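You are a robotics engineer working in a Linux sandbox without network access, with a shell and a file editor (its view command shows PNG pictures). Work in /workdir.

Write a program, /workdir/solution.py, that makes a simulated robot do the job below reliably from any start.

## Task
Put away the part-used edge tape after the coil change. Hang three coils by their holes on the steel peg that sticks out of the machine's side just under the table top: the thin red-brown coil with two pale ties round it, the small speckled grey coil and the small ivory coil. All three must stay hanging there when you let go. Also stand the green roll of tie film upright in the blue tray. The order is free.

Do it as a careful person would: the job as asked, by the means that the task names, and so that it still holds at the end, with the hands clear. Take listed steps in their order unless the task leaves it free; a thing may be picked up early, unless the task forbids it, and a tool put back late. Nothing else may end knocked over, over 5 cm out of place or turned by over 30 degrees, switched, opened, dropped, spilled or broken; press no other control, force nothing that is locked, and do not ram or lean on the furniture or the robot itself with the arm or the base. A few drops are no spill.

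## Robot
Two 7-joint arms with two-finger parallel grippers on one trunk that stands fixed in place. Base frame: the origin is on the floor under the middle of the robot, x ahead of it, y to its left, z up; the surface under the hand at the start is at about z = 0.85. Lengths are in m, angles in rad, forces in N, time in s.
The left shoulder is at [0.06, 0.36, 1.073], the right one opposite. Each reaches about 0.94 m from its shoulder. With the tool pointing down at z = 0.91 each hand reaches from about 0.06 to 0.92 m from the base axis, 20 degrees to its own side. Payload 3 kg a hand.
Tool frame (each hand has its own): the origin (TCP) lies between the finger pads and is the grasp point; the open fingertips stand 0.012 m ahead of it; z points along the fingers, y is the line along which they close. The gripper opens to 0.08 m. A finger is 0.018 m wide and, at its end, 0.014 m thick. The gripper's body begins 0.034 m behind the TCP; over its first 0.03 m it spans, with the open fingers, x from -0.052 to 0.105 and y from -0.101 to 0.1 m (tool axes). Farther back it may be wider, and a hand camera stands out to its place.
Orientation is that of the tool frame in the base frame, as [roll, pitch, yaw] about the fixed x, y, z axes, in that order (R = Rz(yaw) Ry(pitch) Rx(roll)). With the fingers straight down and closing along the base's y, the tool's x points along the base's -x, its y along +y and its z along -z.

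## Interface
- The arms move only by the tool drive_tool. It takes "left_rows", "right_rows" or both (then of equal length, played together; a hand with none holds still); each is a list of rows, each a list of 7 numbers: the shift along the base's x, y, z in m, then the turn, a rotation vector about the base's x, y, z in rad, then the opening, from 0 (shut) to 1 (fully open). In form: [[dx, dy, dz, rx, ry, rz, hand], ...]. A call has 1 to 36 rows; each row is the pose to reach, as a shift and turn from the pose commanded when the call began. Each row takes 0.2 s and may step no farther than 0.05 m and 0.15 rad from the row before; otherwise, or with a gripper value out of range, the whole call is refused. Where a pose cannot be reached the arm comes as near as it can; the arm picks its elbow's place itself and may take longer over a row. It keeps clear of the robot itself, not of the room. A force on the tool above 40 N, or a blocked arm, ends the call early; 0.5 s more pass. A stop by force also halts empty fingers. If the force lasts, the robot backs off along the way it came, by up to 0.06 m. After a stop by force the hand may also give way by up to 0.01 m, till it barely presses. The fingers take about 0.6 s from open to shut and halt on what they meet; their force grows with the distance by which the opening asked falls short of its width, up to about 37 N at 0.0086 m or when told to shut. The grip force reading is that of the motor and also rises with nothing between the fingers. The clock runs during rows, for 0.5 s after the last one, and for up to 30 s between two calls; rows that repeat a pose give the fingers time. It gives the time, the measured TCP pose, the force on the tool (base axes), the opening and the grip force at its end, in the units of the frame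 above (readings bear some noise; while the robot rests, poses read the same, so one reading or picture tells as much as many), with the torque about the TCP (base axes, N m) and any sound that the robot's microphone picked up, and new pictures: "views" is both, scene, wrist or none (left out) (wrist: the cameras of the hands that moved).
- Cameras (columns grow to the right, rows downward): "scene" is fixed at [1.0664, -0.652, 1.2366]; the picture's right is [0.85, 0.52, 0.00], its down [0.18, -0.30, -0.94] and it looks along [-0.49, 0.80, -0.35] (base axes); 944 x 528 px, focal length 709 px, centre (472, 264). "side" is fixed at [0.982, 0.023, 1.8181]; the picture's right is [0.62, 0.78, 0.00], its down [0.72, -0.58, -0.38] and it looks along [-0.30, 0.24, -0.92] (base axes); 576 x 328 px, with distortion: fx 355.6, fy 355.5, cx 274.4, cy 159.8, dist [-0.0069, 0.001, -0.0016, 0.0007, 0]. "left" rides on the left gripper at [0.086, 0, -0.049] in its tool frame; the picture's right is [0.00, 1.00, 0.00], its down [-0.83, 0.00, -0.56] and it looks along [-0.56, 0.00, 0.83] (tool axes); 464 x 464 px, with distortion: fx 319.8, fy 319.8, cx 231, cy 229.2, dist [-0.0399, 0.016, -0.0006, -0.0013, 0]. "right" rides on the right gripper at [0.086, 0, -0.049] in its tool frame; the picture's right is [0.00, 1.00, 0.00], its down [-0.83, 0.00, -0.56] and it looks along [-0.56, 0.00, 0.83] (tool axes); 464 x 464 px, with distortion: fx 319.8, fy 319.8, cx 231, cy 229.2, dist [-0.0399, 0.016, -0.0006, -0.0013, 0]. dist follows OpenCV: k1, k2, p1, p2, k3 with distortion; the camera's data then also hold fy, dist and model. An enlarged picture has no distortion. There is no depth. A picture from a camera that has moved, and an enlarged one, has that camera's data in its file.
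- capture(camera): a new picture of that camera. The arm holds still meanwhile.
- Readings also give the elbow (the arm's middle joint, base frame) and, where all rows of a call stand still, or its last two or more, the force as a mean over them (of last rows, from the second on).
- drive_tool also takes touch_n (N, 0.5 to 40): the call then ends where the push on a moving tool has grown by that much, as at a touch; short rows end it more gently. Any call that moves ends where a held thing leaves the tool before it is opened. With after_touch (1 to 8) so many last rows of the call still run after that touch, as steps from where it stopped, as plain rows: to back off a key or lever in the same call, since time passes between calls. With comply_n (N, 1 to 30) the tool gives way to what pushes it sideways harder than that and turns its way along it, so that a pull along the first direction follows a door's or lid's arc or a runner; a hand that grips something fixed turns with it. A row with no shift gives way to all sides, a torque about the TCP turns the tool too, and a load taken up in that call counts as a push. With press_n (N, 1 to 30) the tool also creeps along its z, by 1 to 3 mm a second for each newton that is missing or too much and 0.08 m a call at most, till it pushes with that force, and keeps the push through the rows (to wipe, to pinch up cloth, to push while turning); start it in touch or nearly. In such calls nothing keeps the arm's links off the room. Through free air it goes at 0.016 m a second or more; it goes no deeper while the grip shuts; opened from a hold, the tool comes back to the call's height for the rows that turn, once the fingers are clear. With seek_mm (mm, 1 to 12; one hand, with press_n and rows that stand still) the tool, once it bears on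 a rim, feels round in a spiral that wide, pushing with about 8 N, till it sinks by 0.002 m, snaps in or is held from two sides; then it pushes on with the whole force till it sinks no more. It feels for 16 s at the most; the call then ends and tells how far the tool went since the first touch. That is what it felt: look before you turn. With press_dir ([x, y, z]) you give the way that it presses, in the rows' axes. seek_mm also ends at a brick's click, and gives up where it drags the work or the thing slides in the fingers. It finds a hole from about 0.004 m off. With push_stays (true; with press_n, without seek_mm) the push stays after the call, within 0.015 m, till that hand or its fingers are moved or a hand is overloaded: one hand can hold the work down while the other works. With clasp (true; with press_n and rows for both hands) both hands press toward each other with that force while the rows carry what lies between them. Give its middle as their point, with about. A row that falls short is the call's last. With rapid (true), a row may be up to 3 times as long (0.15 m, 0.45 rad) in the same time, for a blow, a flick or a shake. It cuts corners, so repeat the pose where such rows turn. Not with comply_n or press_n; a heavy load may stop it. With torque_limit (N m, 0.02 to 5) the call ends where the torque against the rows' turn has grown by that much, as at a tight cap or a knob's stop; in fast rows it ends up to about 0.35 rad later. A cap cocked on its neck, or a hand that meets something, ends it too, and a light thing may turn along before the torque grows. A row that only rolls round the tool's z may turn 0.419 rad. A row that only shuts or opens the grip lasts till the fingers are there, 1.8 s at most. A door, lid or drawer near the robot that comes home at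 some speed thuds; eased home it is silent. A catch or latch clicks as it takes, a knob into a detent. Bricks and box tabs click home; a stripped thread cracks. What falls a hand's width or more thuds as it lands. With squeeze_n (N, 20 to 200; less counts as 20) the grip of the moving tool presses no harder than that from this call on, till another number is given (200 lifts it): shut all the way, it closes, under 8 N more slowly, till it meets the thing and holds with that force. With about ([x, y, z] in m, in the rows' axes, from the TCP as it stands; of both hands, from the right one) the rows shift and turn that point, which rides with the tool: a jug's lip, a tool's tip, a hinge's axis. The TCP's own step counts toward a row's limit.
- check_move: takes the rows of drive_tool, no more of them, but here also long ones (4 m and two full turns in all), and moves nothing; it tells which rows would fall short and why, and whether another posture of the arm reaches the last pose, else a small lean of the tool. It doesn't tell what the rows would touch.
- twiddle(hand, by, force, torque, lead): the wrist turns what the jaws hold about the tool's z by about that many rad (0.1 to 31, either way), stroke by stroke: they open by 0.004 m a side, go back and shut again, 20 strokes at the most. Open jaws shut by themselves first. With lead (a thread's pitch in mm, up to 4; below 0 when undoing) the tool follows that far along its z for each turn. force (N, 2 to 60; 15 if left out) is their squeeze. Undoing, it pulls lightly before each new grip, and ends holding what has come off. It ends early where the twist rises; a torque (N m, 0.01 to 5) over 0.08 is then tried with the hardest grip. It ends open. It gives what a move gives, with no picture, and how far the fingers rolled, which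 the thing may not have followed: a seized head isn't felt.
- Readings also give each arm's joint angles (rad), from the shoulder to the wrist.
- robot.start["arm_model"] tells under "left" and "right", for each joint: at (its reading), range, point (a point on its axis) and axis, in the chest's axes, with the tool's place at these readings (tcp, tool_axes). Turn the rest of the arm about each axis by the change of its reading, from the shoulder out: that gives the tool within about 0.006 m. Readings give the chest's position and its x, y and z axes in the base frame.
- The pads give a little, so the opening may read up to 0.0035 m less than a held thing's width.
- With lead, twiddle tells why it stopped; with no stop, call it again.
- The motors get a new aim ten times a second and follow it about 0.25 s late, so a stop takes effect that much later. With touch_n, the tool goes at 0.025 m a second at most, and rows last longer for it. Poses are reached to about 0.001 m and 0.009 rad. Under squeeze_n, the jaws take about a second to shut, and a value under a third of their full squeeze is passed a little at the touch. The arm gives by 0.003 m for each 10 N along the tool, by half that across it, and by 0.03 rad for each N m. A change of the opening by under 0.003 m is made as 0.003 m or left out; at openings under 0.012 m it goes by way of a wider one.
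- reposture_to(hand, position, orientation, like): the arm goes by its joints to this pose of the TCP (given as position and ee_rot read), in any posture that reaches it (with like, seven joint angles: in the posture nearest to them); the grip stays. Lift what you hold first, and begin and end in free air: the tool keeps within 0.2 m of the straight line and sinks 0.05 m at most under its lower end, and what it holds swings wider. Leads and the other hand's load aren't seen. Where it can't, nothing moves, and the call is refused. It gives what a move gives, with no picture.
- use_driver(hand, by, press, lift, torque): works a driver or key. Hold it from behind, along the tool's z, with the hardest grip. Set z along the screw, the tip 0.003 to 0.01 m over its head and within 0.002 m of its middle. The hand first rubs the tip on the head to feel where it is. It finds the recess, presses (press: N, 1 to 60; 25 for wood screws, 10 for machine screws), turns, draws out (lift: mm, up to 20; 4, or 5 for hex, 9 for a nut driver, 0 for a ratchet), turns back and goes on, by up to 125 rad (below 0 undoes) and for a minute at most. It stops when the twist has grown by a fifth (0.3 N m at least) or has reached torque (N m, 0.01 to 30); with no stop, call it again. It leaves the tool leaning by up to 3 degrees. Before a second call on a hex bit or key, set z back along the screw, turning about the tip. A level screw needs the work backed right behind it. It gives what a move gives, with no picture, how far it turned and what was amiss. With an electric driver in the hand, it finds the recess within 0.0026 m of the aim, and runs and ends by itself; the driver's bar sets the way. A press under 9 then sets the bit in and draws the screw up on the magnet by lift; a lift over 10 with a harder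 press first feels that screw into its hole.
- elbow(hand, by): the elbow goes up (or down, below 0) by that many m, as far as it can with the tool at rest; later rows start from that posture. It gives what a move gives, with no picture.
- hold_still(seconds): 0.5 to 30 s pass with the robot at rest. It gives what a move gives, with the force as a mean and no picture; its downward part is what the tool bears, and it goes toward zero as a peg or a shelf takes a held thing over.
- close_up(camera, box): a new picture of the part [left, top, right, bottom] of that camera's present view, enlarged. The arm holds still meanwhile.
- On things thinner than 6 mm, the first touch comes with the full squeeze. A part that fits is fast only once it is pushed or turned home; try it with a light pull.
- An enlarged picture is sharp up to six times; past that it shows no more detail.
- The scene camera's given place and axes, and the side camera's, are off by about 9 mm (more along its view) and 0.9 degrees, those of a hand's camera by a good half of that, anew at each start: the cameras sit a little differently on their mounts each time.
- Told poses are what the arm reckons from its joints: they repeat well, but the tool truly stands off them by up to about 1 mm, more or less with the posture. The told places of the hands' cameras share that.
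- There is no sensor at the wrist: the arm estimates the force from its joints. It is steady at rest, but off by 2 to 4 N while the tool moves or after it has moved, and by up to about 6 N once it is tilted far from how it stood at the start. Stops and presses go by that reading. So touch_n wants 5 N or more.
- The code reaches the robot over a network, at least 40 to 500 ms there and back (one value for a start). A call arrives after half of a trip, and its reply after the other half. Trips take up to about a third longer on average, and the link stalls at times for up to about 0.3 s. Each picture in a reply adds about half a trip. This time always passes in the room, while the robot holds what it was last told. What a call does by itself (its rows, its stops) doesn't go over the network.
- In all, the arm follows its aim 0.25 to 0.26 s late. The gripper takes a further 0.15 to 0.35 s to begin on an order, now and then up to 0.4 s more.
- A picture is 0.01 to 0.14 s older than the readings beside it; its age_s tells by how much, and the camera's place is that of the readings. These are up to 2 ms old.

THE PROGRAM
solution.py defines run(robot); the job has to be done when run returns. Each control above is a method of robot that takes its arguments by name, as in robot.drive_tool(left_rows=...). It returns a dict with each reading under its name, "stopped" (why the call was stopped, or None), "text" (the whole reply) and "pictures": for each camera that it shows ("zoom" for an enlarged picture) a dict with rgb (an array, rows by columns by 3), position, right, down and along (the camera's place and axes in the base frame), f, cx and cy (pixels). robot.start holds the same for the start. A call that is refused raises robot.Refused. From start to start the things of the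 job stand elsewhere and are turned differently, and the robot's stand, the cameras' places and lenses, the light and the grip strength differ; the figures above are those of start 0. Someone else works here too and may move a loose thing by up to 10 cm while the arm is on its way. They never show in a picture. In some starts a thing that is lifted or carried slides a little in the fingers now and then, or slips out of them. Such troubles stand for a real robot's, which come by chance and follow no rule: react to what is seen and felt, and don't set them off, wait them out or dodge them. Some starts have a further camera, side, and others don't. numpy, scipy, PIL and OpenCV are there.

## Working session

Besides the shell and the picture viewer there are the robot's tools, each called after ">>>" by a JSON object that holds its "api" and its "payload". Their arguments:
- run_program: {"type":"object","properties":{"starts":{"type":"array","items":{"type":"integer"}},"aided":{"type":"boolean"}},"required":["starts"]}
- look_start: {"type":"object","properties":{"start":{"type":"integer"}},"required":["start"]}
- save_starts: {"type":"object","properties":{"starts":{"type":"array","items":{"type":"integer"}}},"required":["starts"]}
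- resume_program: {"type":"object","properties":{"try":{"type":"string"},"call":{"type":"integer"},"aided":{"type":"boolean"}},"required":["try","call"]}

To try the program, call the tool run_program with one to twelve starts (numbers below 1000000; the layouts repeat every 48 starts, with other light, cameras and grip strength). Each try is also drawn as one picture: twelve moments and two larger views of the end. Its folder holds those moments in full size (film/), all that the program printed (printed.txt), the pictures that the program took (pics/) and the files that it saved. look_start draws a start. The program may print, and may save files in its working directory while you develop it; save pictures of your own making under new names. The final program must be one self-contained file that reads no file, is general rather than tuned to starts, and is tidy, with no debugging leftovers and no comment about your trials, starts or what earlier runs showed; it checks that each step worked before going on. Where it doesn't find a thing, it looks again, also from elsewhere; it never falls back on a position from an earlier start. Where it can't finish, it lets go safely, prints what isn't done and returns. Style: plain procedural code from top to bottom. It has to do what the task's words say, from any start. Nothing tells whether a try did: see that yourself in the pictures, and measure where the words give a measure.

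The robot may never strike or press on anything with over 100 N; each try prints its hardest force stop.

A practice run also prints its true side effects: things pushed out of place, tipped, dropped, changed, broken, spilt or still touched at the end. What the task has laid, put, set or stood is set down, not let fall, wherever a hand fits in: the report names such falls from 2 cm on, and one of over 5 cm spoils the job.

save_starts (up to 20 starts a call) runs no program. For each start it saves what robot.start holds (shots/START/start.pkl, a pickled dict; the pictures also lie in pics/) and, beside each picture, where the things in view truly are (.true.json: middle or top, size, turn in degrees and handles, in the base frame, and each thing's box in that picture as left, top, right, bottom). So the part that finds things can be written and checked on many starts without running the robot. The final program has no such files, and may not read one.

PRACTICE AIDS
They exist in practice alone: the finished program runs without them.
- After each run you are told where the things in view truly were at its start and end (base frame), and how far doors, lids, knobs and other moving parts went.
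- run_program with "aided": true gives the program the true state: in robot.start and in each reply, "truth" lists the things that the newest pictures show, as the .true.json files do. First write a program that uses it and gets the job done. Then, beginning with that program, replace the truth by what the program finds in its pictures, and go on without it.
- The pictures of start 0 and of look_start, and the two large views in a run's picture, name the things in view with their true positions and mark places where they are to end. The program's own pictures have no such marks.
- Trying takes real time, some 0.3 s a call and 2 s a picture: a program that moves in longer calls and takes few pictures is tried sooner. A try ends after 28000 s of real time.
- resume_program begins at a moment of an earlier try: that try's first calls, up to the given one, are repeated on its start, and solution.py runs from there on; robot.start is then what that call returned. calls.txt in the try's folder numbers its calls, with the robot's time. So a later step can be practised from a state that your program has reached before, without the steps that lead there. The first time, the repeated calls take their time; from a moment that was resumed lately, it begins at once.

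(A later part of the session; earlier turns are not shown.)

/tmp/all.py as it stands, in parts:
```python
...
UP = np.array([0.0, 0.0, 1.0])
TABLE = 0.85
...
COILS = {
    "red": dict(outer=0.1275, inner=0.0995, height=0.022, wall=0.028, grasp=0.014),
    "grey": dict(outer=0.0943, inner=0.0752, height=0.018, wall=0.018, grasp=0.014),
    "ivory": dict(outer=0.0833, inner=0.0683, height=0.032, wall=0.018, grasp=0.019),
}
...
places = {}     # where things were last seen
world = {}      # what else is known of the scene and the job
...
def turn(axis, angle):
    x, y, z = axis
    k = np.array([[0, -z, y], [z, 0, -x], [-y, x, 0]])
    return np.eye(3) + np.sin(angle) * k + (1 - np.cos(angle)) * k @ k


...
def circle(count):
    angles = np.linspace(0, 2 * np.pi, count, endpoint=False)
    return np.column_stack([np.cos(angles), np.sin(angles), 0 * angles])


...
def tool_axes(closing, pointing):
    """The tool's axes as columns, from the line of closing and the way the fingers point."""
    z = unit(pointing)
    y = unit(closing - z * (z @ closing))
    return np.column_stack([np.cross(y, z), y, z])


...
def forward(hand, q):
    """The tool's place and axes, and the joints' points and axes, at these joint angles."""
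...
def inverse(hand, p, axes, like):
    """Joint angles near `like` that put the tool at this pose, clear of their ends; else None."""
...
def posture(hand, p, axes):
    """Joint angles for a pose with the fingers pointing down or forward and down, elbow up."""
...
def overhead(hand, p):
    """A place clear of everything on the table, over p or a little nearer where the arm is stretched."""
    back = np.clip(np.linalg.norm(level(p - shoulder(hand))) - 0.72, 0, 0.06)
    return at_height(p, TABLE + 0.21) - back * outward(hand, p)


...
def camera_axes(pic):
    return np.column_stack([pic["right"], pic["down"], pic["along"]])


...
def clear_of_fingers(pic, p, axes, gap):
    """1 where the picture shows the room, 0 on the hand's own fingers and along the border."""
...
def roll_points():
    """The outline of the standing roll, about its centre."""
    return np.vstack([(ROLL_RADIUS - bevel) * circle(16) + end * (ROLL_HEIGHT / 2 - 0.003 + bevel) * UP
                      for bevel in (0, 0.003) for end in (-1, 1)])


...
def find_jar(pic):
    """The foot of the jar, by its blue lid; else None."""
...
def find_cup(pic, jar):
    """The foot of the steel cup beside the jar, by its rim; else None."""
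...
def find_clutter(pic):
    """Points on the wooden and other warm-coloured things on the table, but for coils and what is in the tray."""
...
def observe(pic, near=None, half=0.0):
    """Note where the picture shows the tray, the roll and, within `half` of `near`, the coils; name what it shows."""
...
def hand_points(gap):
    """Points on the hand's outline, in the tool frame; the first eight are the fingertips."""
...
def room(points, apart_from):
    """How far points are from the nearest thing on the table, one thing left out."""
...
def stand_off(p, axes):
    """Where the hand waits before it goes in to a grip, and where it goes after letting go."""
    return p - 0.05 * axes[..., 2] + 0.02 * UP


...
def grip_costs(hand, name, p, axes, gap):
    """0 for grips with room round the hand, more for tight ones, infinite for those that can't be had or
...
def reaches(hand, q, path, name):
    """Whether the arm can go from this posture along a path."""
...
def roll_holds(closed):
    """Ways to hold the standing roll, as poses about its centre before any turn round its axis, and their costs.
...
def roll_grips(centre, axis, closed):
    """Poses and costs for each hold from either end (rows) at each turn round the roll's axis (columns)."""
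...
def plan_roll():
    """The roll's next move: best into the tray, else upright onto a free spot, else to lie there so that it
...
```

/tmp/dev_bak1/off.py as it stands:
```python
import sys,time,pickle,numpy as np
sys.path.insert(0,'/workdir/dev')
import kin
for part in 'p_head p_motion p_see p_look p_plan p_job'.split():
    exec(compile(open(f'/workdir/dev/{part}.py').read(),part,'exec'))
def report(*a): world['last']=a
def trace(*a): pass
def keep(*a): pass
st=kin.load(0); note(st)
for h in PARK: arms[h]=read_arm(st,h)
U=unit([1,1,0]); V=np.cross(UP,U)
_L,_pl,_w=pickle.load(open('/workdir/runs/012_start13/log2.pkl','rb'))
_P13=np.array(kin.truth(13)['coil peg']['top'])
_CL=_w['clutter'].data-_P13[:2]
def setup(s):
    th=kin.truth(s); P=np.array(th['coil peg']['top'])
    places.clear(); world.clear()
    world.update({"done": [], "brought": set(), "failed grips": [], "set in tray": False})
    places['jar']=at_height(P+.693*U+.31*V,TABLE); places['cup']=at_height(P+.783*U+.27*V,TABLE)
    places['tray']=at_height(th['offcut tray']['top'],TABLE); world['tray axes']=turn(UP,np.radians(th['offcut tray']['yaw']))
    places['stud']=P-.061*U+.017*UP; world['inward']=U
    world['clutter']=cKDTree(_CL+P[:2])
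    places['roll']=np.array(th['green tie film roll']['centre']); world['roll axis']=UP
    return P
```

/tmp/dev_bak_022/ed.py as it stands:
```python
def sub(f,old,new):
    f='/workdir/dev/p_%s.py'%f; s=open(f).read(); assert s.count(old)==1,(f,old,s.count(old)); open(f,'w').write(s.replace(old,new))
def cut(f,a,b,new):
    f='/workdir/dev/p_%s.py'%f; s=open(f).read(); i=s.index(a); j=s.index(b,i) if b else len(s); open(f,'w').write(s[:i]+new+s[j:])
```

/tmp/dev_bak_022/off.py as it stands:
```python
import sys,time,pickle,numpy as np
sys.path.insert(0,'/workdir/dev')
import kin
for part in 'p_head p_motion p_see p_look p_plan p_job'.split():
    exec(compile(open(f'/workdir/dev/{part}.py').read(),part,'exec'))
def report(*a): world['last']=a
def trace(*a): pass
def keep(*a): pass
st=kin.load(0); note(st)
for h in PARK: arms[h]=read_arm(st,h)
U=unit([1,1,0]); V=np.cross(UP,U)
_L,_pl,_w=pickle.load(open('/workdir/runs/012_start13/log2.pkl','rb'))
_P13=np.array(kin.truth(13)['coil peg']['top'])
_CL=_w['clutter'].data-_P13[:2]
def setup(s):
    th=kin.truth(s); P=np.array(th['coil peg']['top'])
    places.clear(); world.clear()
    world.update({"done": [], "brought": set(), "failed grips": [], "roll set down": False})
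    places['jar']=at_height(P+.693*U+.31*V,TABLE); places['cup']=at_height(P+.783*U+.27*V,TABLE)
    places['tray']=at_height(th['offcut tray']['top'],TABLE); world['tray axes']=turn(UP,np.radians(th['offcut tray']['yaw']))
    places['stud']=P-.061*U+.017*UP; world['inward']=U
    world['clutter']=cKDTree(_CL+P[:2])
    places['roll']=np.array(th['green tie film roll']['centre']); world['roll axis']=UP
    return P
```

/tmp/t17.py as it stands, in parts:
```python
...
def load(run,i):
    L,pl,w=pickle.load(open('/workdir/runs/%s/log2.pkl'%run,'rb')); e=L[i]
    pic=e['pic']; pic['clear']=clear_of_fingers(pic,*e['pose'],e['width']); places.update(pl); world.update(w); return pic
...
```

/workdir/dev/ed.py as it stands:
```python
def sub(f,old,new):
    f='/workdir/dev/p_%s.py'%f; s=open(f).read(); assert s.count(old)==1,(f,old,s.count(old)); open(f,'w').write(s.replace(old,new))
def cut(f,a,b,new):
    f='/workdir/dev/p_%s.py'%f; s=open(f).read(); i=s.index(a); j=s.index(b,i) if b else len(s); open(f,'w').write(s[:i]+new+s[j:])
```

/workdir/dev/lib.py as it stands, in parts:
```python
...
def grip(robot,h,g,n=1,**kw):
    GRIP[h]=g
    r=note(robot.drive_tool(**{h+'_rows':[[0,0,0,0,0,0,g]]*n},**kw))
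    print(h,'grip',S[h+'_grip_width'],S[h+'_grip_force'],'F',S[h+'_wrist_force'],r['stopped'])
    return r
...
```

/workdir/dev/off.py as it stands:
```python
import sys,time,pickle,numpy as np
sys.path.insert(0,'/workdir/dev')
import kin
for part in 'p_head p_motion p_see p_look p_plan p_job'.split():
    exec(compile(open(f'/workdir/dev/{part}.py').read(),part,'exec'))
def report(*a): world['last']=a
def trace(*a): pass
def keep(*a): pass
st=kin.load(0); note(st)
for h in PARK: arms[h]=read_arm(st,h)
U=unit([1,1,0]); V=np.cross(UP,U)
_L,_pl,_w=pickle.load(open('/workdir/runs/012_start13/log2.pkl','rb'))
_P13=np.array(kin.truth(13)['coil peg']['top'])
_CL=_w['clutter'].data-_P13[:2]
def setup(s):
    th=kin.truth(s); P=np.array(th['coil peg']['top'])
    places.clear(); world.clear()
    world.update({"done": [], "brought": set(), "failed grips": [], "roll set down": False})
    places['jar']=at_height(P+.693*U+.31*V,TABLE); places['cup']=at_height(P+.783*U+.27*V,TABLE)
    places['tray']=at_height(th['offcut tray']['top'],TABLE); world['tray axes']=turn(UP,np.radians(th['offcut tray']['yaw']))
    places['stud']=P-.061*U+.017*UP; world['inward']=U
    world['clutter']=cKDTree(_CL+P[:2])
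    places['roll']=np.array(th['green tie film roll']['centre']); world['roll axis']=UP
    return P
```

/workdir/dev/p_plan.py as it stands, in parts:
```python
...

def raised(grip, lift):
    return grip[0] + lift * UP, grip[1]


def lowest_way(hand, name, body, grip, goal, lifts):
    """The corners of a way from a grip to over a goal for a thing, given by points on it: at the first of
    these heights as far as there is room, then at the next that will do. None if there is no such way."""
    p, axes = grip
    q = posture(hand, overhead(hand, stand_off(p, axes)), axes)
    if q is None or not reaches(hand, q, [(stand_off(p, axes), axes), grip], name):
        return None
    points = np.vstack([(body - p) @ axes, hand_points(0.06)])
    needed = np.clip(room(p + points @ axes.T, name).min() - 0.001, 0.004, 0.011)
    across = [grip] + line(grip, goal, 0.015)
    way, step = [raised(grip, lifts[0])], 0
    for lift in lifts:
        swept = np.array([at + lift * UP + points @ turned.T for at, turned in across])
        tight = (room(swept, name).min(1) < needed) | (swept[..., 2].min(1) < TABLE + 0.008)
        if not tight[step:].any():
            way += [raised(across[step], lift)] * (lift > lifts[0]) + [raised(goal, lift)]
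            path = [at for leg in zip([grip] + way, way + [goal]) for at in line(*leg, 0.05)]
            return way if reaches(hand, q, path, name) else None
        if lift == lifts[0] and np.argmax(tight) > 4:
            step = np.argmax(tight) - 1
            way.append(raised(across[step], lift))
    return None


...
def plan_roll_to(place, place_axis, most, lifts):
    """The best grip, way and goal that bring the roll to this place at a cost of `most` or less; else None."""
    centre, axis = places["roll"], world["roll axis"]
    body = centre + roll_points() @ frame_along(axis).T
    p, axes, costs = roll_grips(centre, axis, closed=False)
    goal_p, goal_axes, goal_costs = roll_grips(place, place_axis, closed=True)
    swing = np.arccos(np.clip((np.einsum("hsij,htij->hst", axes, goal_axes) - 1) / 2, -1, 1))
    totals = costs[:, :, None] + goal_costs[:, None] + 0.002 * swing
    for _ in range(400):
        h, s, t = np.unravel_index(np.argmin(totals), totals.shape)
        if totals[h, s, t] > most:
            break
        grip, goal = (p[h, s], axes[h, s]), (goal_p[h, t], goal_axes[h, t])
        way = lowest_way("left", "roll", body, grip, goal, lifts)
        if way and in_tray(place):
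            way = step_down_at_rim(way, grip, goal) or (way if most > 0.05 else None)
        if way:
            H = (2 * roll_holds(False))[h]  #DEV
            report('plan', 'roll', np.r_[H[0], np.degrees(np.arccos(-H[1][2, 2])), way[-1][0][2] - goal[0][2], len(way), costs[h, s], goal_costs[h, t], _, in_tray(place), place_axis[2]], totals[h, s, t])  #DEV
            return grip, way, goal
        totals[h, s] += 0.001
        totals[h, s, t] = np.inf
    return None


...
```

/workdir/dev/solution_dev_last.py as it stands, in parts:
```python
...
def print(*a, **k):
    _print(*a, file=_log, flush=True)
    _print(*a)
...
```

View /workdir/runs/031_start47/film.png

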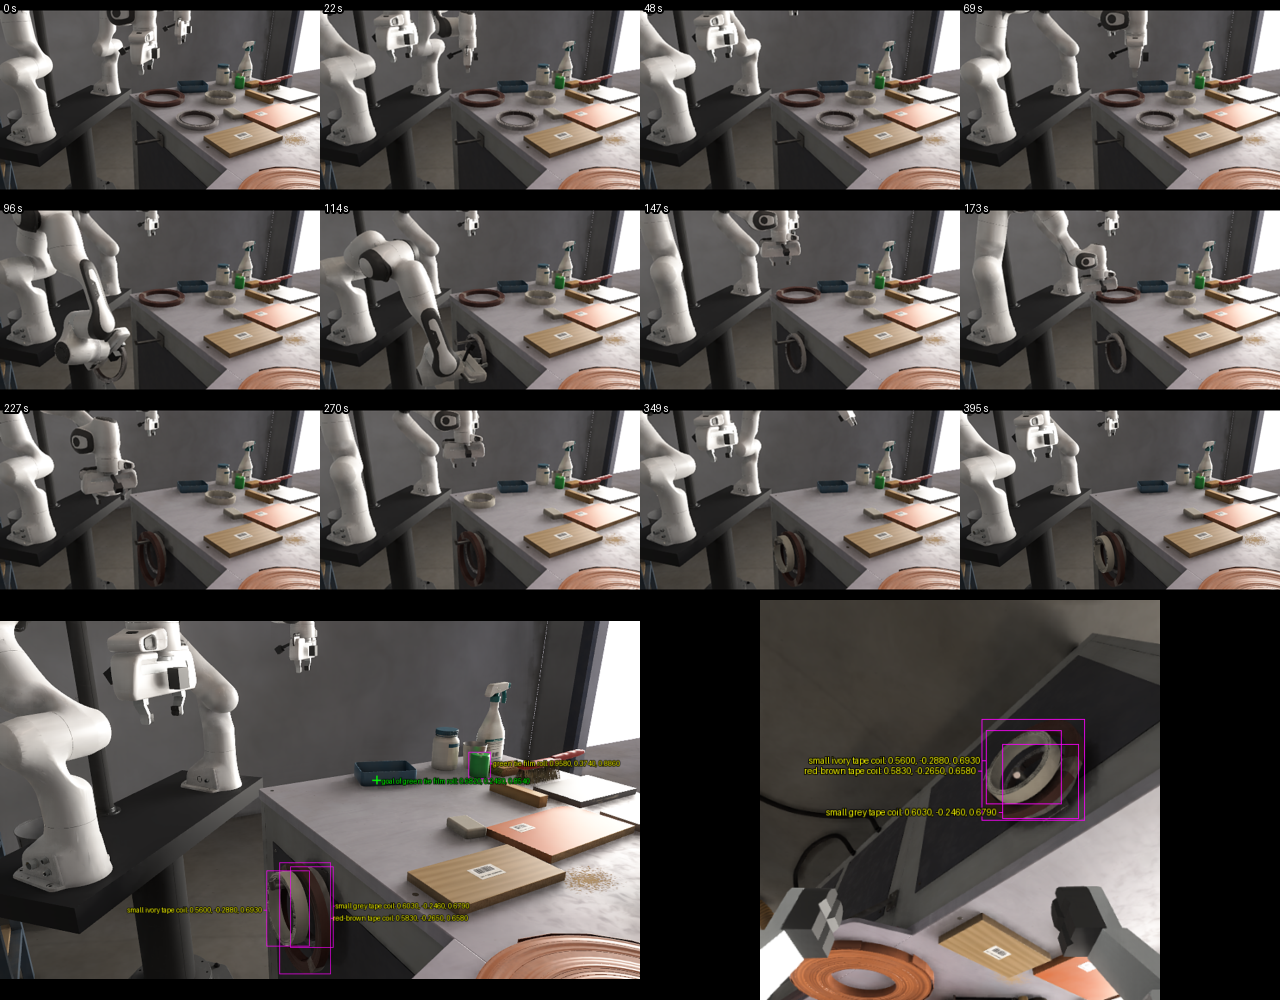

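```bash
cd /workdir; ls runs/031_start47/pics | tail -14; tail -24 runs/031_start47/calls.txt; cat dev/kin.py | head -40
```

```text
152_right.json
152_right.png
171_right.json
171_right.png
179_left.json
179_left.png
182_left.json
182_left.png
184_left.json
184_left.png
187_left.json
187_left.png
189_left.json
189_left.png
131 305.7 s drive_tool
132 306.5 s drive_tool
133 307.6 s drive_tool
134 309.0 s drive_tool
135 310.3 s drive_tool
136 312.7 s drive_tool
137 314.4 s drive_tool
138 314.5 s capture
139 323.2 s drive_tool
140 328.0 s drive_tool
141 329.3 s drive_tool
142 333.2 s reposture_to
143 337.2 s reposture_to
144 338.6 s drive_tool
145 338.9 s capture
146 348.9 s reposture_to
147 349.0 s capture
148 359.4 s reposture_to
149 359.7 s capture
150 370.4 s reposture_to
151 370.5 s capture
152 380.7 s reposture_to
153 380.9 s capture
154 394.8 s reposture_to
import numpy as np, pickle, json, glob
from scipy.spatial.transform import Rotation as Rot
np.set_printoptions(precision=3,suppress=True,linewidth=200)
def load(s): return pickle.load(open(f'/workdir/shots/{s}/start.pkl','rb'))
def truth(s):
    th={}
    for f in glob.glob(f'/workdir/shots/{s}/pics/*.true.json'):
        for t in json.load(open(f))['things']: th[t['name']]=t
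    return th
def rot(a,t):
    x,y,z=a; c=np.cos(t); s=np.sin(t); k=1-c
    return np.array([[c+x*x*k,x*y*k-z*s,x*z*k+y*s],[y*x*k+z*s,c+y*y*k,y*z*k-x*s],[z*x*k-y*s,z*y*k+x*s,c+z*z*k]])
def model(st,hand):
    m=st['arm_model'][hand]; c=np.array(st['chest position'])
    ax=np.array(m['axis']); ax/=np.linalg.norm(ax,axis=1)[:,None]
    U,_,V=np.linalg.svd(np.array(m['tool_axes']).T)
    return dict(at=np.array(m['at']),lo=np.array(m['range'])[:,0],hi=np.array(m['range'])[:,1],pt=np.array(m['point'])+c,ax=ax,tcp=np.array(m['tcp'])+c,R=U@V)
def fk(m,q):
    R=np.eye(3); t=np.zeros(3); P=np.zeros((7,3)); A=np.zeros((7,3))
    for i in range(7):
        P[i]=R@m['pt'][i]+t; A[i]=R@m['ax'][i]
        R=R@rot(m['ax'][i],q[i]-m['at'][i]); t=P[i]-R@m['pt'][i]
    return R@m['tcp']+t,R@m['R'],P,A
def logR(R):
    w=np.array([R[2,1]-R[1,2],R[0,2]-R[2,0],R[1,0]-R[0,1]])/2; s=np.linalg.norm(w); c=(np.trace(R)-1)/2
    if s<1e-6: return w if c>0 else Rot.from_matrix(R).as_rotvec()
    return w*np.arctan2(s,c)/s
def ik(m,p,R,q,it=60,centre=0.0):
    q=np.array(q,float); mid=(m['lo']+m['hi'])/2; half=(m['hi']-m['lo'])/2
    for k in range(it):
        pp,RR,P,A=fk(m,q)
        e=np.r_[p-pp,0.3*logR(R@RR.T)]
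        if np.linalg.norm(e)<2e-4 and (centre==0 or k>it//2): return q,True
        J=np.vstack([np.cross(A,pp-P).T,0.3*A.T])
        Ji=J.T@np.linalg.inv(J@J.T+4e-4*np.eye(6))
        dq=Ji@e
        if centre and k<it//2:
            x=(q-mid)/half
            g=-centre*x**5
            n=np.linalg.svd(J)[2][-1]
```

View /workdir/runs/031_start47/pics/179_left.png

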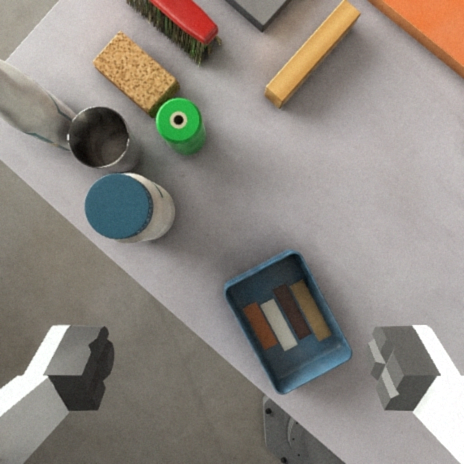

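>>> {"api": "save_starts", "payload": {"starts": [36,37,38,39,40,41,42,43,44,45,46,47]}}

```text
shots/36: start.pkl, pics/000_scene.true.json, pics/000_right.true.json, pics/000_left.true.json, pics/000_side.true.json
shots/37: start.pkl, pics/000_scene.true.json, pics/000_right.true.json, pics/000_left.true.json, pics/000_side.true.json
shots/38: start.pkl, pics/000_scene.true.json, pics/000_right.true.json, pics/000_left.true.json, pics/000_side.true.json
shots/39: start.pkl, pics/000_scene.true.json, pics/000_right.true.json, pics/000_left.true.json, pics/000_side.true.json
shots/40: start.pkl, pics/000_scene.true.json, pics/000_right.true.json, pics/000_left.true.json, pics/000_side.true.json
shots/41: start.pkl, pics/000_scene.true.json, pics/000_right.true.json, pics/000_left.true.json, pics/000_side.true.json
shots/42: start.pkl, pics/000_scene.true.json, pics/000_right.true.json, pics/000_left.true.json, pics/000_side.true.json
shots/43: start.pkl, pics/000_scene.true.json, pics/000_right.true.json, pics/000_left.true.json, pics/000_side.true.json
shots/44: start.pkl, pics/000_scene.true.json, pics/000_right.true.json, pics/000_left.true.json, pics/000_side.true.json
shots/45: start.pkl, pics/000_scene.true.json, pics/000_right.true.json, pics/000_left.true.json, pics/000_side.true.json
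shots/46: start.pkl, pics/000_scene.true.json, pics/000_right.true.json, pics/000_left.true.json, pics/000_side.true.json
shots/47: start.pkl, pics/000_scene.true.json, pics/000_right.true.json, pics/000_left.true.json, pics/000_side.true.json
```

```bash
cd /workdir; cat dev/t_plan.py | head -40; ls /tmp/t*.py
```

```text
import os; os.environ['PARTS']='p_head p_motion p_plan'
exec(open('dev/vlib.py').read())
from itertools import product
import kin
st=kin.load(0)
for h in PARK: arms[h]=read_arm(st,h)
print(arms['left']['points'],arms['left']['low'],arms['left']['high'],arms['left']['at'],arms['left']['tcp'])
SHAPES=dict(COILS,jar=dict(outer=.043,height=.108),lid=dict(outer=.037,height=.131),cup=dict(outer=.039,height=.08))
places={}
u=unit([1,1,0]); v=np.cross(UP,u)
def setup(s):
    th=kin.truth(s); P=np.array(th['coil peg']['top'])
    places.clear(); places['jar']=places['lid']=P+.693*u+.31*v; places['cup']=P+.783*u+.27*v
    places['tray']=np.array(th['offcut tray']['top']); world['tray yaw']=np.radians(th['offcut tray']['yaw'])
    return P,np.array(th['green tie film roll']['centre'])
setup(13)
for p,b,yaw in (((.927,.432,.960),35,0.083),((.925,.431,.961),35,.083),((.919,.441,.965),45,-.117)):
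    pp,ax=grip_poses(np.array(p),[yaw,0,np.radians(b),0,0,0]); print('contact model',room(pp+hand_points(.08)@ax[0].T,'roll').min())
def plan(c,leans):
    out=outward('left',c); y0=np.arctan2(out[1],out[0])
    G=np.array([(y0+y,l,t,a,0,h) for y,l,t,a,h in product(np.arange(-16,16)*np.pi/16,leans,np.radians([0,15,25,35,45,55,65,75]),(0,-.008,-.015),(.014,.021,.027))])
    p,ax=grip_poses(c,G); ok=spare_reach('left',p,ax)>0.001
    G,p,ax=G[ok],p[ok],ax[ok]
    if not len(G): return None
    r=hand_room('roll',p,ax,.08)
    cost=-np.minimum(r,.02)+.004*G[:,2]+.025*np.abs(G[:,1])+.6*np.abs(G[:,3])+.3*np.abs(G[:,5]-.021)
    n=0
    for i in np.argsort(cost)[:300]:
        q=posture('left',p[i],ax[i]); n+=1
        if q is not None and arm_room('left',q)>0.005: return r[i],np.degrees(G[i,0]-y0),np.degrees(G[i,1]),np.degrees(G[i,2]),G[i,3],G[i,5],arm_room('left',q),n
if __name__=='__main__':
  for s in (13,32,19,3,1,11,35,21,26,17,5,7,29,27):
    P,c=setup(s); t=time.time()
    print(s,'%.3f'%np.linalg.norm(level(c-shoulder('left'))),[None if x is None else np.array(x).round(3) for x in (plan(c,[0]),plan(c,[0,.15,-.15,.3,-.3]))],'%.1fs'%(time.time()-t))
/tmp/t1.py
/tmp/t10.py
/tmp/t11.py
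/tmp/t12.py
/tmp/t13.py
/tmp/t14.py
/tmp/t15.py
/tmp/t16.py
/tmp/t17.py
/tmp/t18.py
/tmp/t19.py
/tmp/t2.py
/tmp/t20.py
/tmp/t21.py
/tmp/t22.py
/tmp/t3.py
/tmp/t30.py
/tmp/t4.py
/tmp/t5.py
/tmp/t6.py
/tmp/t7.py
/tmp/t8.py
/tmp/t9.py
```

```bash
cd /workdir; cat runs/031_start47/pics/179_left.json | head -c 900; echo; cat > /tmp/t31.py <<'EOF'
exec(open('/workdir/dev/off.py').read())
import json
from PIL import Image
def loadpic(f,hand='left'):
    j=json.load(open(f+'.json')); j=j.get('camera',j)
    pic={k:np.array(j[k],float) for k in ('position','right','down','along')}
    pic.update(f=j.get('f',j.get('fx')),fy=j['fy'],cx=j['cx'],cy=j['cy'],dist=j['dist'],rgb=np.array(Image.open(f+'.png').convert('RGB')))
    A=camera_axes(pic); T=np.array([[0,1,0],[-.83,0,-.56],[-.56,0,.83]]).T; T=T/np.linalg.norm(T,axis=0)
    R=A@T.T; p=pic['position']-R@[.086,0,-.049]
    pic['clear']=clear_of_fingers(pic,p,R,.08)
    return pic
if __name__=='__main__':
    setup(47); world['done']=list(COILS)
    print({k:v.round(3) for k,v in places.items()})
    pic=loadpic('/workdir/runs/031_start47/pics/179_left')
    print(observe(pic)); world['clutter']=find_clutter(pic); places['jar']=find_jar(pic); places['cup']=find_cup(pic,places['jar'])
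    print({k:v.round(3) for k,v in places.items()})
    print('clutter dist',world['clutter'].query(places['roll'][:2]))
    c=places['roll']; body=c+roll_points()
    print('body room',room(body,'roll').min())
    p,axes,costs=roll_grips(c,UP,False)
    H=2*roll_holds(False)
    print(np.isfinite(costs).sum())
    for k in np.argsort(costs,axis=None)[:15]:
        h,s=np.unravel_index(k,costs.shape)
        q=posture('left',overhead('left',stand_off(p[h,s],axes[h,s])),axes[h,s])
        print(h,s,H[h][0],'z',axes[h,s][:,2].round(2),'y',axes[h,s][:,1].round(2),costs[h,s].round(4),q is not None and reaches('left',q,[(stand_off(p[h,s],axes[h,s]),axes[h,s]),(p[h,s],axes[h,s])],'roll'), q is None)
    t=time.time(); print(plan_roll() is not None,time.time()-t)
EOF
python3 /tmp/t31.py
```

```text
{"position": [0.8209, 0.3142, 1.3296], "right": [-0.0641, -0.998, 0.0007], "down": [-0.998, 0.0641, 0.0035], "along": [-0.0036, -0.0004, -1.0], "f": 319.8, "cx": 231.0, "cy": 229.2, "fy": 319.8, "dist": [-0.0399, 0.016, -0.0006, -0.0013, 0], "model": "radial", "age_s": 0.023}
{'jar': array([0.849, 0.438, 0.85 ]), 'cup': array([0.941, 0.474, 0.85 ]), 'tray': array([0.682, 0.245, 0.85 ]), 'stud': array([ 0.535, -0.314,  0.774]), 'roll': array([0.958, 0.374, 0.886])}
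{'tray', 'roll'}
{'jar': array([0.853, 0.438, 0.85 ]), 'cup': array([0.946, 0.473, 0.85 ]), 'tray': array([0.687, 0.244, 0.85 ]), 'stud': array([ 0.535, -0.314,  0.774]), 'roll': array([0.966, 0.374, 0.886])}
clutter dist (0.02092628507238481, 1257)
body room 0.004793047489601819
229
113 0 [ 0.    -0.004  0.021] z [ 0.57  0.28 -0.77] y [ 0.   -0.94 -0.34] 0.0234 False False
114 0 [ 0.    -0.004  0.027] z [ 0.57  0.28 -0.77] y [ 0.   -0.94 -0.34] 0.0235 False False
114 47 [ 0.    -0.004  0.027] z [ 0.61  0.2  -0.77] y [-0.12 -0.93 -0.34] 0.024 False False
113 47 [ 0.    -0.004  0.021] z [ 0.61  0.2  -0.77] y [-0.12 -0.93 -0.34] 0.0251 False False
91 46 [ 0.    -0.004  0.021] z [ 0.56  0.16 -0.81] y [-0.24 -0.91 -0.34] 0.0253 False False
94 47 [-0.005 -0.004  0.021] z [ 0.53  0.23 -0.81] y [-0.12 -0.93 -0.34] 0.0255 False False
95 47 [-0.005 -0.004  0.027] z [ 0.53  0.23 -0.81] y [-0.12 -0.93 -0.34] 0.0258 False False
92 46 [ 0.    -0.004  0.027] z [ 0.56  0.16 -0.81] y [-0.24 -0.91 -0.34] 0.0262 False False
117 47 [-0.005 -0.004  0.027] z [ 0.61  0.2  -0.77] y [-0.12 -0.93 -0.34] 0.0271 False False
98 47 [-0.01  -0.004  0.027] z [ 0.53  0.23 -0.81] y [-0.12 -0.93 -0.34] 0.0273 False False
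116 47 [-0.005 -0.004  0.021] z [ 0.61  0.2  -0.77] y [-0.12 -0.93 -0.34] 0.0273 False False
93 47 [-0.005 -0.004  0.014] z [ 0.53  0.23 -0.81] y [-0.12 -0.93 -0.34] 0.0274 False False
116 0 [-0.005 -0.004  0.021] z [ 0.57  0.28 -0.77] y [ 0.   -0.94 -0.34] 0.0277 False False
117 0 [-0.005 -0.004  0.027] z [ 0.57  0.28 -0.77] y [ 0.   -0.94 -0.34] 0.0279 False False
97 47 [-0.01  -0.004  0.021] z [ 0.53  0.23 -0.81] y [-0.12 -0.93 -0.34] 0.0281 False False
False 8.311602354049683
```

```bash
cd /workdir; cat > /tmp/t32.py <<'EOF'
src=open('/tmp/t31.py').read().split("if __name__")[0]; exec(src)
def margins(hand,q,name):
    _, _, points, axes = forward(hand, q)
    spine = np.vstack([np.linspace(points[3], points[5], 12), np.linspace(points[5], points[6], 3)])
    rim = points[5] + (0.04 * circle(12) + 0.125 * UP) @ tool_axes(axes[4], -axes[5]).T
    bulge = np.linspace(rim, rim + 0.06 * axes[5] + 0.5 * (points[3] - points[5]), 5).reshape(-1, 3)
    return np.array([min(room(part, name).min(), part[:, 2].min() - TABLE) - needed for part, needed in ((spine, 0.067), (bulge, 0.012))]), points
def scene(true=True):
    setup(47); world['done']=list(COILS); keep_=dict(places)
    pic=loadpic('/workdir/runs/031_start47/pics/179_left')
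    observe(pic); cl=find_clutter(pic); d=keep_['roll']-places['roll']
    world['clutter']=cKDTree(cl.data+d[:2]); places.update(keep_)
if __name__=='__main__':
    scene()
    c=places['roll']; print('body room',room(c+roll_points(),'roll').min())
    p,axes,costs=roll_grips(c,UP,False); H=2*roll_holds(False)
    print(np.isfinite(costs).sum()); out=[]
    for k in np.argsort(costs,axis=None)[:np.isfinite(costs).sum()]:
        h,s=np.unravel_index(k,costs.shape); g=(p[h,s],axes[h,s])
        q=posture('left',overhead('left',stand_off(*g)),g[1])
        if q is None: out.append((-9,'no posture')); continue
        q=inverse('left',stand_off(*g),g[1],q)
        if q is None: out.append((-8,'no standoff')); continue
        q=inverse('left',*g,q)
        if q is None: out.append((-7,'no grip ik')); continue
        m,P=margins('left',q,'roll')
        out.append((m.min(),'%d %d %s z %s y %s cost %.4f m %s wrist %s q %s'%(h,s,H[h][0],g[1][:,2].round(2),g[1][:,1].round(2),costs[h,s],m.round(3),P[5].round(3),q.round(2))))
    import collections; print(collections.Counter(o[1] for o in out if o[0]<-1))
    for o in sorted(out,key=lambda o:-o[0])[:14]: print(o[1])
EOF
python3 /tmp/t32.py
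```

```text
body room 0.004793047489601819
287
Counter({'no grip ik': 34, 'no standoff': 5, 'no posture': 3})
123 2 [-0.015 -0.004  0.027] z [ 0.48  0.42 -0.77] y [ 0.24 -0.91 -0.34] cost 0.0736 m [0.009 0.035] wrist [0.77  0.317 1.046] q [ 0.16  1.2  -0.25  0.76 -0.4   0.74 -2.63]
122 2 [-0.015 -0.004  0.021] z [ 0.48  0.42 -0.77] y [ 0.24 -0.91 -0.34] cost 0.0727 m [0.009 0.029] wrist [0.77  0.317 1.04 ] q [ 0.16  1.22 -0.25  0.76 -0.4   0.74 -2.62]
120 2 [-0.01  -0.004  0.027] z [ 0.48  0.42 -0.77] y [ 0.24 -0.91 -0.34] cost 0.0579 m [0.008 0.035] wrist [0.774 0.317 1.045] q [ 0.15  1.26 -0.24  0.66 -0.38  0.78 -2.65]
119 2 [-0.01  -0.004  0.021] z [ 0.48  0.42 -0.77] y [ 0.24 -0.91 -0.34] cost 0.0621 m [0.008 0.029] wrist [0.774 0.317 1.039] q [ 0.15  1.27 -0.24  0.66 -0.38  0.78 -2.65]
138 3 [-0.005 -0.004  0.027] z [ 0.56  0.49 -0.66] y [ 0.36 -0.87 -0.34] cost 0.0757 m [0.012 0.005] wrist [0.769 0.314 1.028] q [ 0.22  1.25 -0.38  0.76 -0.46  0.65 -2.4 ]
135 3 [ 0.    -0.004  0.027] z [ 0.56  0.49 -0.66] y [ 0.36 -0.87 -0.34] cost 0.0700 m [0.011 0.004] wrist [0.773 0.315 1.026] q [ 0.19  1.3  -0.38  0.67 -0.45  0.68 -2.43]
141 2 [-0.01  -0.004  0.027] z [ 0.62  0.42 -0.66] y [ 0.24 -0.91 -0.34] cost 0.0728 m [0.002 0.003] wrist [0.756 0.333 1.022] q [ 0.24  1.16 -0.41  0.96 -0.44  0.45 -2.49]
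101 1 [-0.015 -0.004  0.027] z [ 0.46  0.36 -0.81] y [ 0.12 -0.93 -0.34] cost 0.0524 m [0.001 0.05 ] wrist [0.772 0.324 1.052] q [ 0.13  1.21 -0.2   0.73 -0.33  0.77 -2.82]
100 1 [-0.015 -0.004  0.021] z [ 0.46  0.36 -0.81] y [ 0.12 -0.93 -0.34] cost 0.0581 m [0.001 0.044] wrist [0.772 0.325 1.046] q [ 0.13  1.22 -0.2   0.73 -0.34  0.77 -2.81]
98 1 [-0.01  -0.004  0.027] z [ 0.46  0.36 -0.81] y [ 0.12 -0.93 -0.34] cost 0.0402 m [0.001 0.051] wrist [0.777 0.323 1.051] q [ 0.11  1.28 -0.19  0.6  -0.32  0.83 -2.84]
138 2 [-0.005 -0.004  0.027] z [ 0.62  0.42 -0.66] y [ 0.24 -0.91 -0.34] cost 0.0713 m [0.001 0.003] wrist [0.76  0.333 1.021] q [ 0.22  1.19 -0.4   0.9  -0.42  0.47 -2.51]
99 1 [-0.015 -0.004  0.014] z [ 0.46  0.36 -0.81] y [ 0.12 -0.93 -0.34] cost 0.0622 m [0.001 0.037] wrist [0.772 0.325 1.039] q [ 0.12  1.23 -0.2   0.72 -0.34  0.76 -2.81]
97 1 [-0.01  -0.004  0.021] z [ 0.46  0.36 -0.81] y [ 0.12 -0.93 -0.34] cost 0.0460 m [0.001 0.045] wrist [0.777 0.323 1.045] q [ 0.11  1.29 -0.19  0.59 -0.32  0.83 -2.84]
79 0 [-0.015 -0.004  0.027] z [ 0.42  0.31 -0.85] y [ 0.   -0.94 -0.34] cost 0.0301 m [-0.001  0.066] wrist [0.776 0.33  1.059] q [ 0.09  1.25 -0.15  0.64 -0.28  0.85 -3.  ]
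```

```bash
cd /workdir; cat > /tmp/t33.py <<'EOF'
exec(open('/tmp/t32.py').read().split("if __name__=='__main__':\n    scene")[0])
rng=np.random.default_rng(0)
scene(); base=dict(places); cl=world['clutter'].data.copy()
for k in range(8):
    places.update(base); d=np.r_[rng.normal(0,.003,2),0]*(k>0)
    for n in ('roll','jar','cup'): places[n]=base[n]+d+np.r_[rng.normal(0,.0015,2),0]*(k>0)
    world['clutter']=cKDTree(cl+d[:2]); world['last']=None
    t=time.time(); pl=plan_roll()
    print((1000*(places['roll']-base['roll'])).round(), (1000*(places['jar']-base['jar'])).round(), pl is not None, world['last'] and (world['last'][2].round(3),round(world['last'][3],3)), '%.1fs'%(time.time()-t))
EOF
python3 /tmp/t33.py; grep -n "0.067\|contact" dev/*.py /tmp/t*.py | cut -c1-200 | head
```

```text
[0. 0. 0.] [0. 0. 0.] False None 9.5s
[-3. -4.  0.] [-6. -4.  0.] False None 9.6s
[-1.  1.  0.] [-2.  1.  0.] False None 9.5s
[ 2. -1.  0.] [2. 1. 0.] False None 9.7s
[-0.  2.  0.] [-1.  1.  0.] False None 9.7s
[-2.  6.  0.] [-3.  4.  0.] False None 9.2s
[6. 2. 0.] [5. 5. 0.] True (array([ -0.005,  -0.004,   0.027,  39.692,   0.065,   3.   ,   0.041,   0.015, 383.   ,   1.   ,   1.   ]), np.float64(0.057)) 8.9s
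[-0.  1.  0.] [1. 0. 0.] False None 9.2s
dev/p_plan.py:74:               for part, needed in ((spine, 0.067), (bulge, 0.012)))
dev/solution_dev_last.py:903:               for part, needed in ((spine, 0.067), (bulge, 0.012)))
dev/t_plan.py:18:    pp,ax=grip_poses(np.array(p),[yaw,0,np.radians(b),0,0,0]); print('contact model',room(pp+hand_points(.08)@ax[0].T,'roll').min())
/tmp/t32.py:7:    return np.array([min(room(part, name).min(), part[:, 2].min() - TABLE) - needed for part, needed in ((spine, 0.067), (bulge, 0.012))]), points
```

```bash
cd /workdir; cp dev/p_plan.py /tmp/p_plan_old.py; cat > /tmp/e.py <<'EOF'
exec(open('/workdir/dev/ed.py').read())
sub('plan','''def raised(grip, lift):''','''def posture_over(hand, name, grip):
    """The arm's posture over a grip, if it can come down to the grip from there; else None."""
    waiting, axes = stand_off(*grip), grip[1]
    q = posture(hand, overhead(hand, waiting), axes)
    return q if q is not None and reaches(hand, q, [(waiting, axes), grip], name) else None


def raised(grip, lift):''')
sub('plan','''    p, axes = grip
    q = posture(hand, overhead(hand, stand_off(p, axes)), axes)
    if q is None or not reaches(hand, q, [(stand_off(p, axes), axes), grip], name):
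        return None
''','''    q, (p, axes) = posture_over(hand, name, grip), grip
    if q is None:
        return None
''')
sub('plan','''    for _ in range(400):
''','''    for _ in range(1200):
''')
sub('plan','''        way = lowest_way("left", "roll", body, grip, goal, lifts)
        if way and in_tray''','''        if posture_over("left", "roll", grip) is None:
            totals[h, s] = np.inf
            continue
        way = lowest_way("left", "roll", body, grip, goal, lifts)
        if way and in_tray''')
EOF
python3 /tmp/e.py; python3 /tmp/t33.py; grep -l "plan_roll" /tmp/t*.py
```

```text
[0. 0. 0.] [0. 0. 0.] True (array([-0.01 , -0.004,  0.027, 35.559,  0.065,  3.   ,  0.04 ,  0.016, 80.   ,  0.   ,  1.   ]), np.float64(0.057)) 4.6s
[-3. -4.  0.] [-6. -4.  0.] True (array([ -0.005,  -0.004,   0.027,  39.692,   0.065,   3.   ,   0.044,   0.014, 148.   ,   0.   ,   1.   ]), np.float64(0.06)) 5.1s
[-1.  1.  0.] [-2.  1.  0.] True (array([-0.01 , -0.004,  0.027, 35.559,  0.065,  3.   ,  0.04 ,  0.016, 95.   ,  0.   ,  1.   ]), np.float64(0.057)) 4.7s
[ 2. -1.  0.] [2. 1. 0.] True (array([ -0.015,  -0.004,   0.027,  35.559,   0.065,   3.   ,   0.053,   0.017, 168.   ,   0.   ,   1.   ]), np.float64(0.071)) 5.2s
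[-0.  2.  0.] [-1.  1.  0.] True (array([ -0.015,  -0.004,   0.027,  35.559,   0.065,   3.   ,   0.049,   0.017, 161.   ,   0.   ,   1.   ]), np.float64(0.068)) 5.3s
[-2.  6.  0.] [-3.  4.  0.] True (array([ -0.005,  -0.004,   0.027,  39.692,   0.065,   3.   ,   0.044,   0.014, 122.   ,   0.   ,   1.   ]), np.float64(0.06)) 5.0s
[6. 2. 0.] [5. 5. 0.] True (array([-0.005, -0.004,  0.027, 39.692,  0.065,  3.   ,  0.041,  0.014, 58.   ,  0.   ,  1.   ]), np.float64(0.056)) 4.5s
[-0.  1.  0.] [1. 0. 0.] True (array([ -0.015,  -0.004,   0.027,  35.559,   0.065,   3.   ,   0.056,   0.017, 177.   ,   0.   ,   1.   ]), np.float64(0.074)) 5.4s
/tmp/t31.py
/tmp/t33.py
/tmp/t4.py
/tmp/t6.py
```

```bash
cd /workdir; cat /tmp/t6.py | head -40; cat > /tmp/t34.py <<'EOF'
exec(open('/tmp/t32.py').read().split("if __name__=='__main__':\n    scene")[0])
scene(); c=places['roll']
(grip,way,goal),_,_=plan_roll()
pts=grip[0]+hand_points(.08)@grip[1].T
full=dict(places); cl=world['clutter']
for only in ('jar','cup','clutter'):
    places.clear(); world.pop('clutter',None)
    if only=='clutter': world['clutter']=cl
    else: places[only]=full[only]
    r=np.array([room(pts+s*(stand_off(*grip)-grip[0]),'roll') for s in (0,.33,.66,1)]); k=np.unravel_index(r.argmin(),r.shape)
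    print(only,r.min().round(4),k[0],hand_points(.08)[k[1]].round(3),pts[k[1]].round(3))
places.update(full); world['clutter']=cl
# richer search
rows=[]
for lean,tilt,short,up,spin in product((0,.2,.35,.5,.65),np.radians([20,25,30,35,40,45,55,65,75]),(0,.005,.01,.015),(.014,.021,.027),np.arange(-4,14)*np.pi/48):
    p,ax=np.array([-short,-.012*lean,up]),turn((1,0,0),lean)@turn((0,1,0),-tilt)@np.diag([1.,-1,-1])
    if np.min((roll_points()-p)@ax[:,2])<=-.031: continue
    T=turn(UP,spin); rows.append((c+T@p,T@ax,(lean,np.degrees(tilt),short,up,np.degrees(spin))))
p,ax,info=map(np.array,zip(*rows)); co=grip_costs('left','roll',p,ax,.08)
res=[]
for i in np.argsort(co)[:np.isfinite(co).sum()]:
    if co[i]>.04: break
    q=posture('left',overhead('left',stand_off(p[i],ax[i])),ax[i])
    q=q if q is None else inverse('left',p[i],ax[i],q)
    if q is None: continue
    m,_=margins('left',q,'roll'); gap=np.interp(-co[i],(-.06,-.014,0),(-.01,.006,.02))
    res.append((min(m.min()+.004,gap),info[i],gap,m))
for r in sorted(res,key=lambda r:-r[0])[:16]: print(r[1].round(3),round(r[2],4),r[3].round(4))
EOF
python3 /tmp/t34.py
```

```text
exec(open('/workdir/dev/off.py').read())
rng=np.random.default_rng(int(sys.argv[1])); res=[]
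for k in range(70):
    s=rng.integers(36); P=setup(s); c0=places['roll'].copy()
    for _ in range(100):
        a=rng.uniform(0,6.28); c=c0+rng.uniform(.05,.1)*np.array([np.cos(a),np.sin(a),0])
        pts=at_height(c,TABLE+.01)+.03*circle(12)
        if room(pts,'roll').min()>.01 and not in_tray(c) and (c-P)@V<.38 and (c-P)@U<.76: break
    places['roll']=c; pl=plan_roll()
    r=np.linalg.norm(level(c-shoulder('left')))
    if pl is None or world['last'][3]>.035: print(s,'r %.3f u %.3f v %.3f'%(r,(c-P)@U,(c-P)@V),'NONE' if pl is None else 'cost %.3f'%world['last'][3],flush=True)
    res.append((r,pl is not None))
res=np.array(res); print('ok',res[:,1].mean(),'max r ok',res[res[:,1]>0,0].max())
jar 0.0026 0 [-0.03  -0.081 -0.07 ] [0.88  0.42  0.984]
cup 0.0109 0 [-0.009 -0.054  0.012] [0.94  0.424 0.918]
clutter 1.0 0 [-0.009 -0.04   0.012] [0.941 0.411 0.913]
[ 0.65  25.     0.005  0.027 -7.5  ] 0.0178 [0.017 0.021]
[ 0.65  30.     0.01   0.027 -3.75 ] 0.0163 [0.014 0.013]
[ 0.65  25.     0.01   0.021 -7.5  ] 0.0161 [0.015 0.016]
[ 0.65  25.     0.01   0.027 -7.5  ] 0.0161 [0.015 0.022]
[ 0.65  30.     0.005  0.027 -3.75 ] 0.0176 [0.015 0.012]
[ 0.65  30.     0.01   0.027  0.   ] 0.0159 [0.021 0.014]
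[  0.65   25.      0.      0.027 -11.25 ] 0.02 [0.012 0.019]
[  0.65   25.      0.      0.021 -11.25 ] 0.02 [0.012 0.013]
[ 0.65  25.     0.015  0.027 -3.75 ] 0.0155 [0.021 0.024]
[  0.65   20.      0.01    0.027 -15.   ] 0.0165 [0.011 0.029]
[  0.65   20.      0.01    0.021 -15.   ] 0.0165 [0.011 0.024]
[ 0.65  30.     0.015  0.027 -3.75 ] 0.0149 [0.014 0.016]
[ 0.65  30.     0.     0.027 -3.75 ] 0.0193 [0.016 0.011]
[ 0.65  25.     0.015  0.021 -7.5  ] 0.0148 [0.015 0.017]
[ 0.65  25.     0.015  0.027 -7.5  ] 0.0148 [0.015 0.023]
[  0.65   20.      0.01    0.014 -15.   ] 0.0165 [0.011 0.017]
```

```bash
cd /workdir; cat >> /tmp/t34.py <<'EOF'
for L in (0,.2,.35,.5):
    print('lean',L)
    for r in sorted([r for r in res if r[1][0]==L],key=lambda r:-r[0])[:5]: print(r[1].round(3),round(r[2],4),r[3].round(4))
EOF
python3 /tmp/t34.py | tail -22; grep -h "SEE plan" runs/0[23]*/trace.txt | awk '$5<-0.001' | cut -c1-120 | sort | uniq | head -20; grep -l "SEE plan roll [-0-9.]* -0.004" runs/0[123]*/trace.txt
```

```text
[ 0.    25.     0.015  0.027  0.   ] 0.0009 [-0.025  0.118]
[ 0.    25.     0.015  0.027 -3.75 ] -0.0005 [-0.025  0.123]
[ 0.    25.     0.015  0.027 -7.5  ] -0.0025 [-0.026  0.127]
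[ 0.    30.     0.005  0.027  0.   ] -0.0009 [-0.026  0.103]
lean 0.2
[ 0.2   30.     0.01   0.027  3.75 ] -0.0021 [-0.013  0.069]
[ 0.2   30.     0.01   0.021  3.75 ] -0.0021 [-0.013  0.063]
[ 0.2   30.     0.005  0.027  3.75 ] 0.0029 [-0.013  0.07 ]
[ 0.2   30.     0.005  0.021  3.75 ] 0.0022 [-0.013  0.063]
[ 0.2   35.     0.     0.027  7.5  ] 0.0003 [-0.014  0.049]
lean 0.35
[ 0.35  25.     0.015  0.027  0.   ] 0.0074 [-0.001  0.066]
[ 0.35  30.     0.01   0.027  7.5  ] 0.0026 [0.001 0.051]
[ 0.35  25.     0.015  0.027 -3.75 ] 0.0074 [-0.003  0.066]
[ 0.35  30.     0.01   0.021  7.5  ] 0.0002 [0.001 0.045]
[ 0.35  35.     0.005  0.027 11.25 ] 0.0002 [0.002 0.034]
lean 0.5
[ 0.5   30.     0.005  0.027  0.   ] 0.0121 [0.006 0.031]
[ 0.5   30.     0.005  0.021  0.   ] 0.0121 [0.006 0.025]
[ 0.5   35.     0.     0.027  3.75 ] 0.0115 [0.006 0.017]
[ 0.5   30.     0.01   0.027  0.   ] 0.0108 [0.006 0.032]
[ 0.5   35.     0.     0.021  3.75 ] 0.0096 [0.006 0.011]
SEE plan roll 0.000 -0.004 0.027 39.692 0.065 3.000 0.020 0.013 10.000 0.000 1.000 0.03 
SEE plan roll 0.000 -0.004 0.027 39.692 0.065 3.000 0.021 0.013 27.000 0.000 1.000 0.03 
SEE plan roll 0.000 -0.004 0.027 39.692 0.065 4.000 0.019 0.013 14.000 0.000 1.000 0.03 
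runs/013_start13/trace.txt
runs/018_start58/trace.txt
runs/022_start61/trace.txt
runs/024_start109/trace.txt
runs/025_start109/trace.txt
runs/030_start61/trace.txt
```

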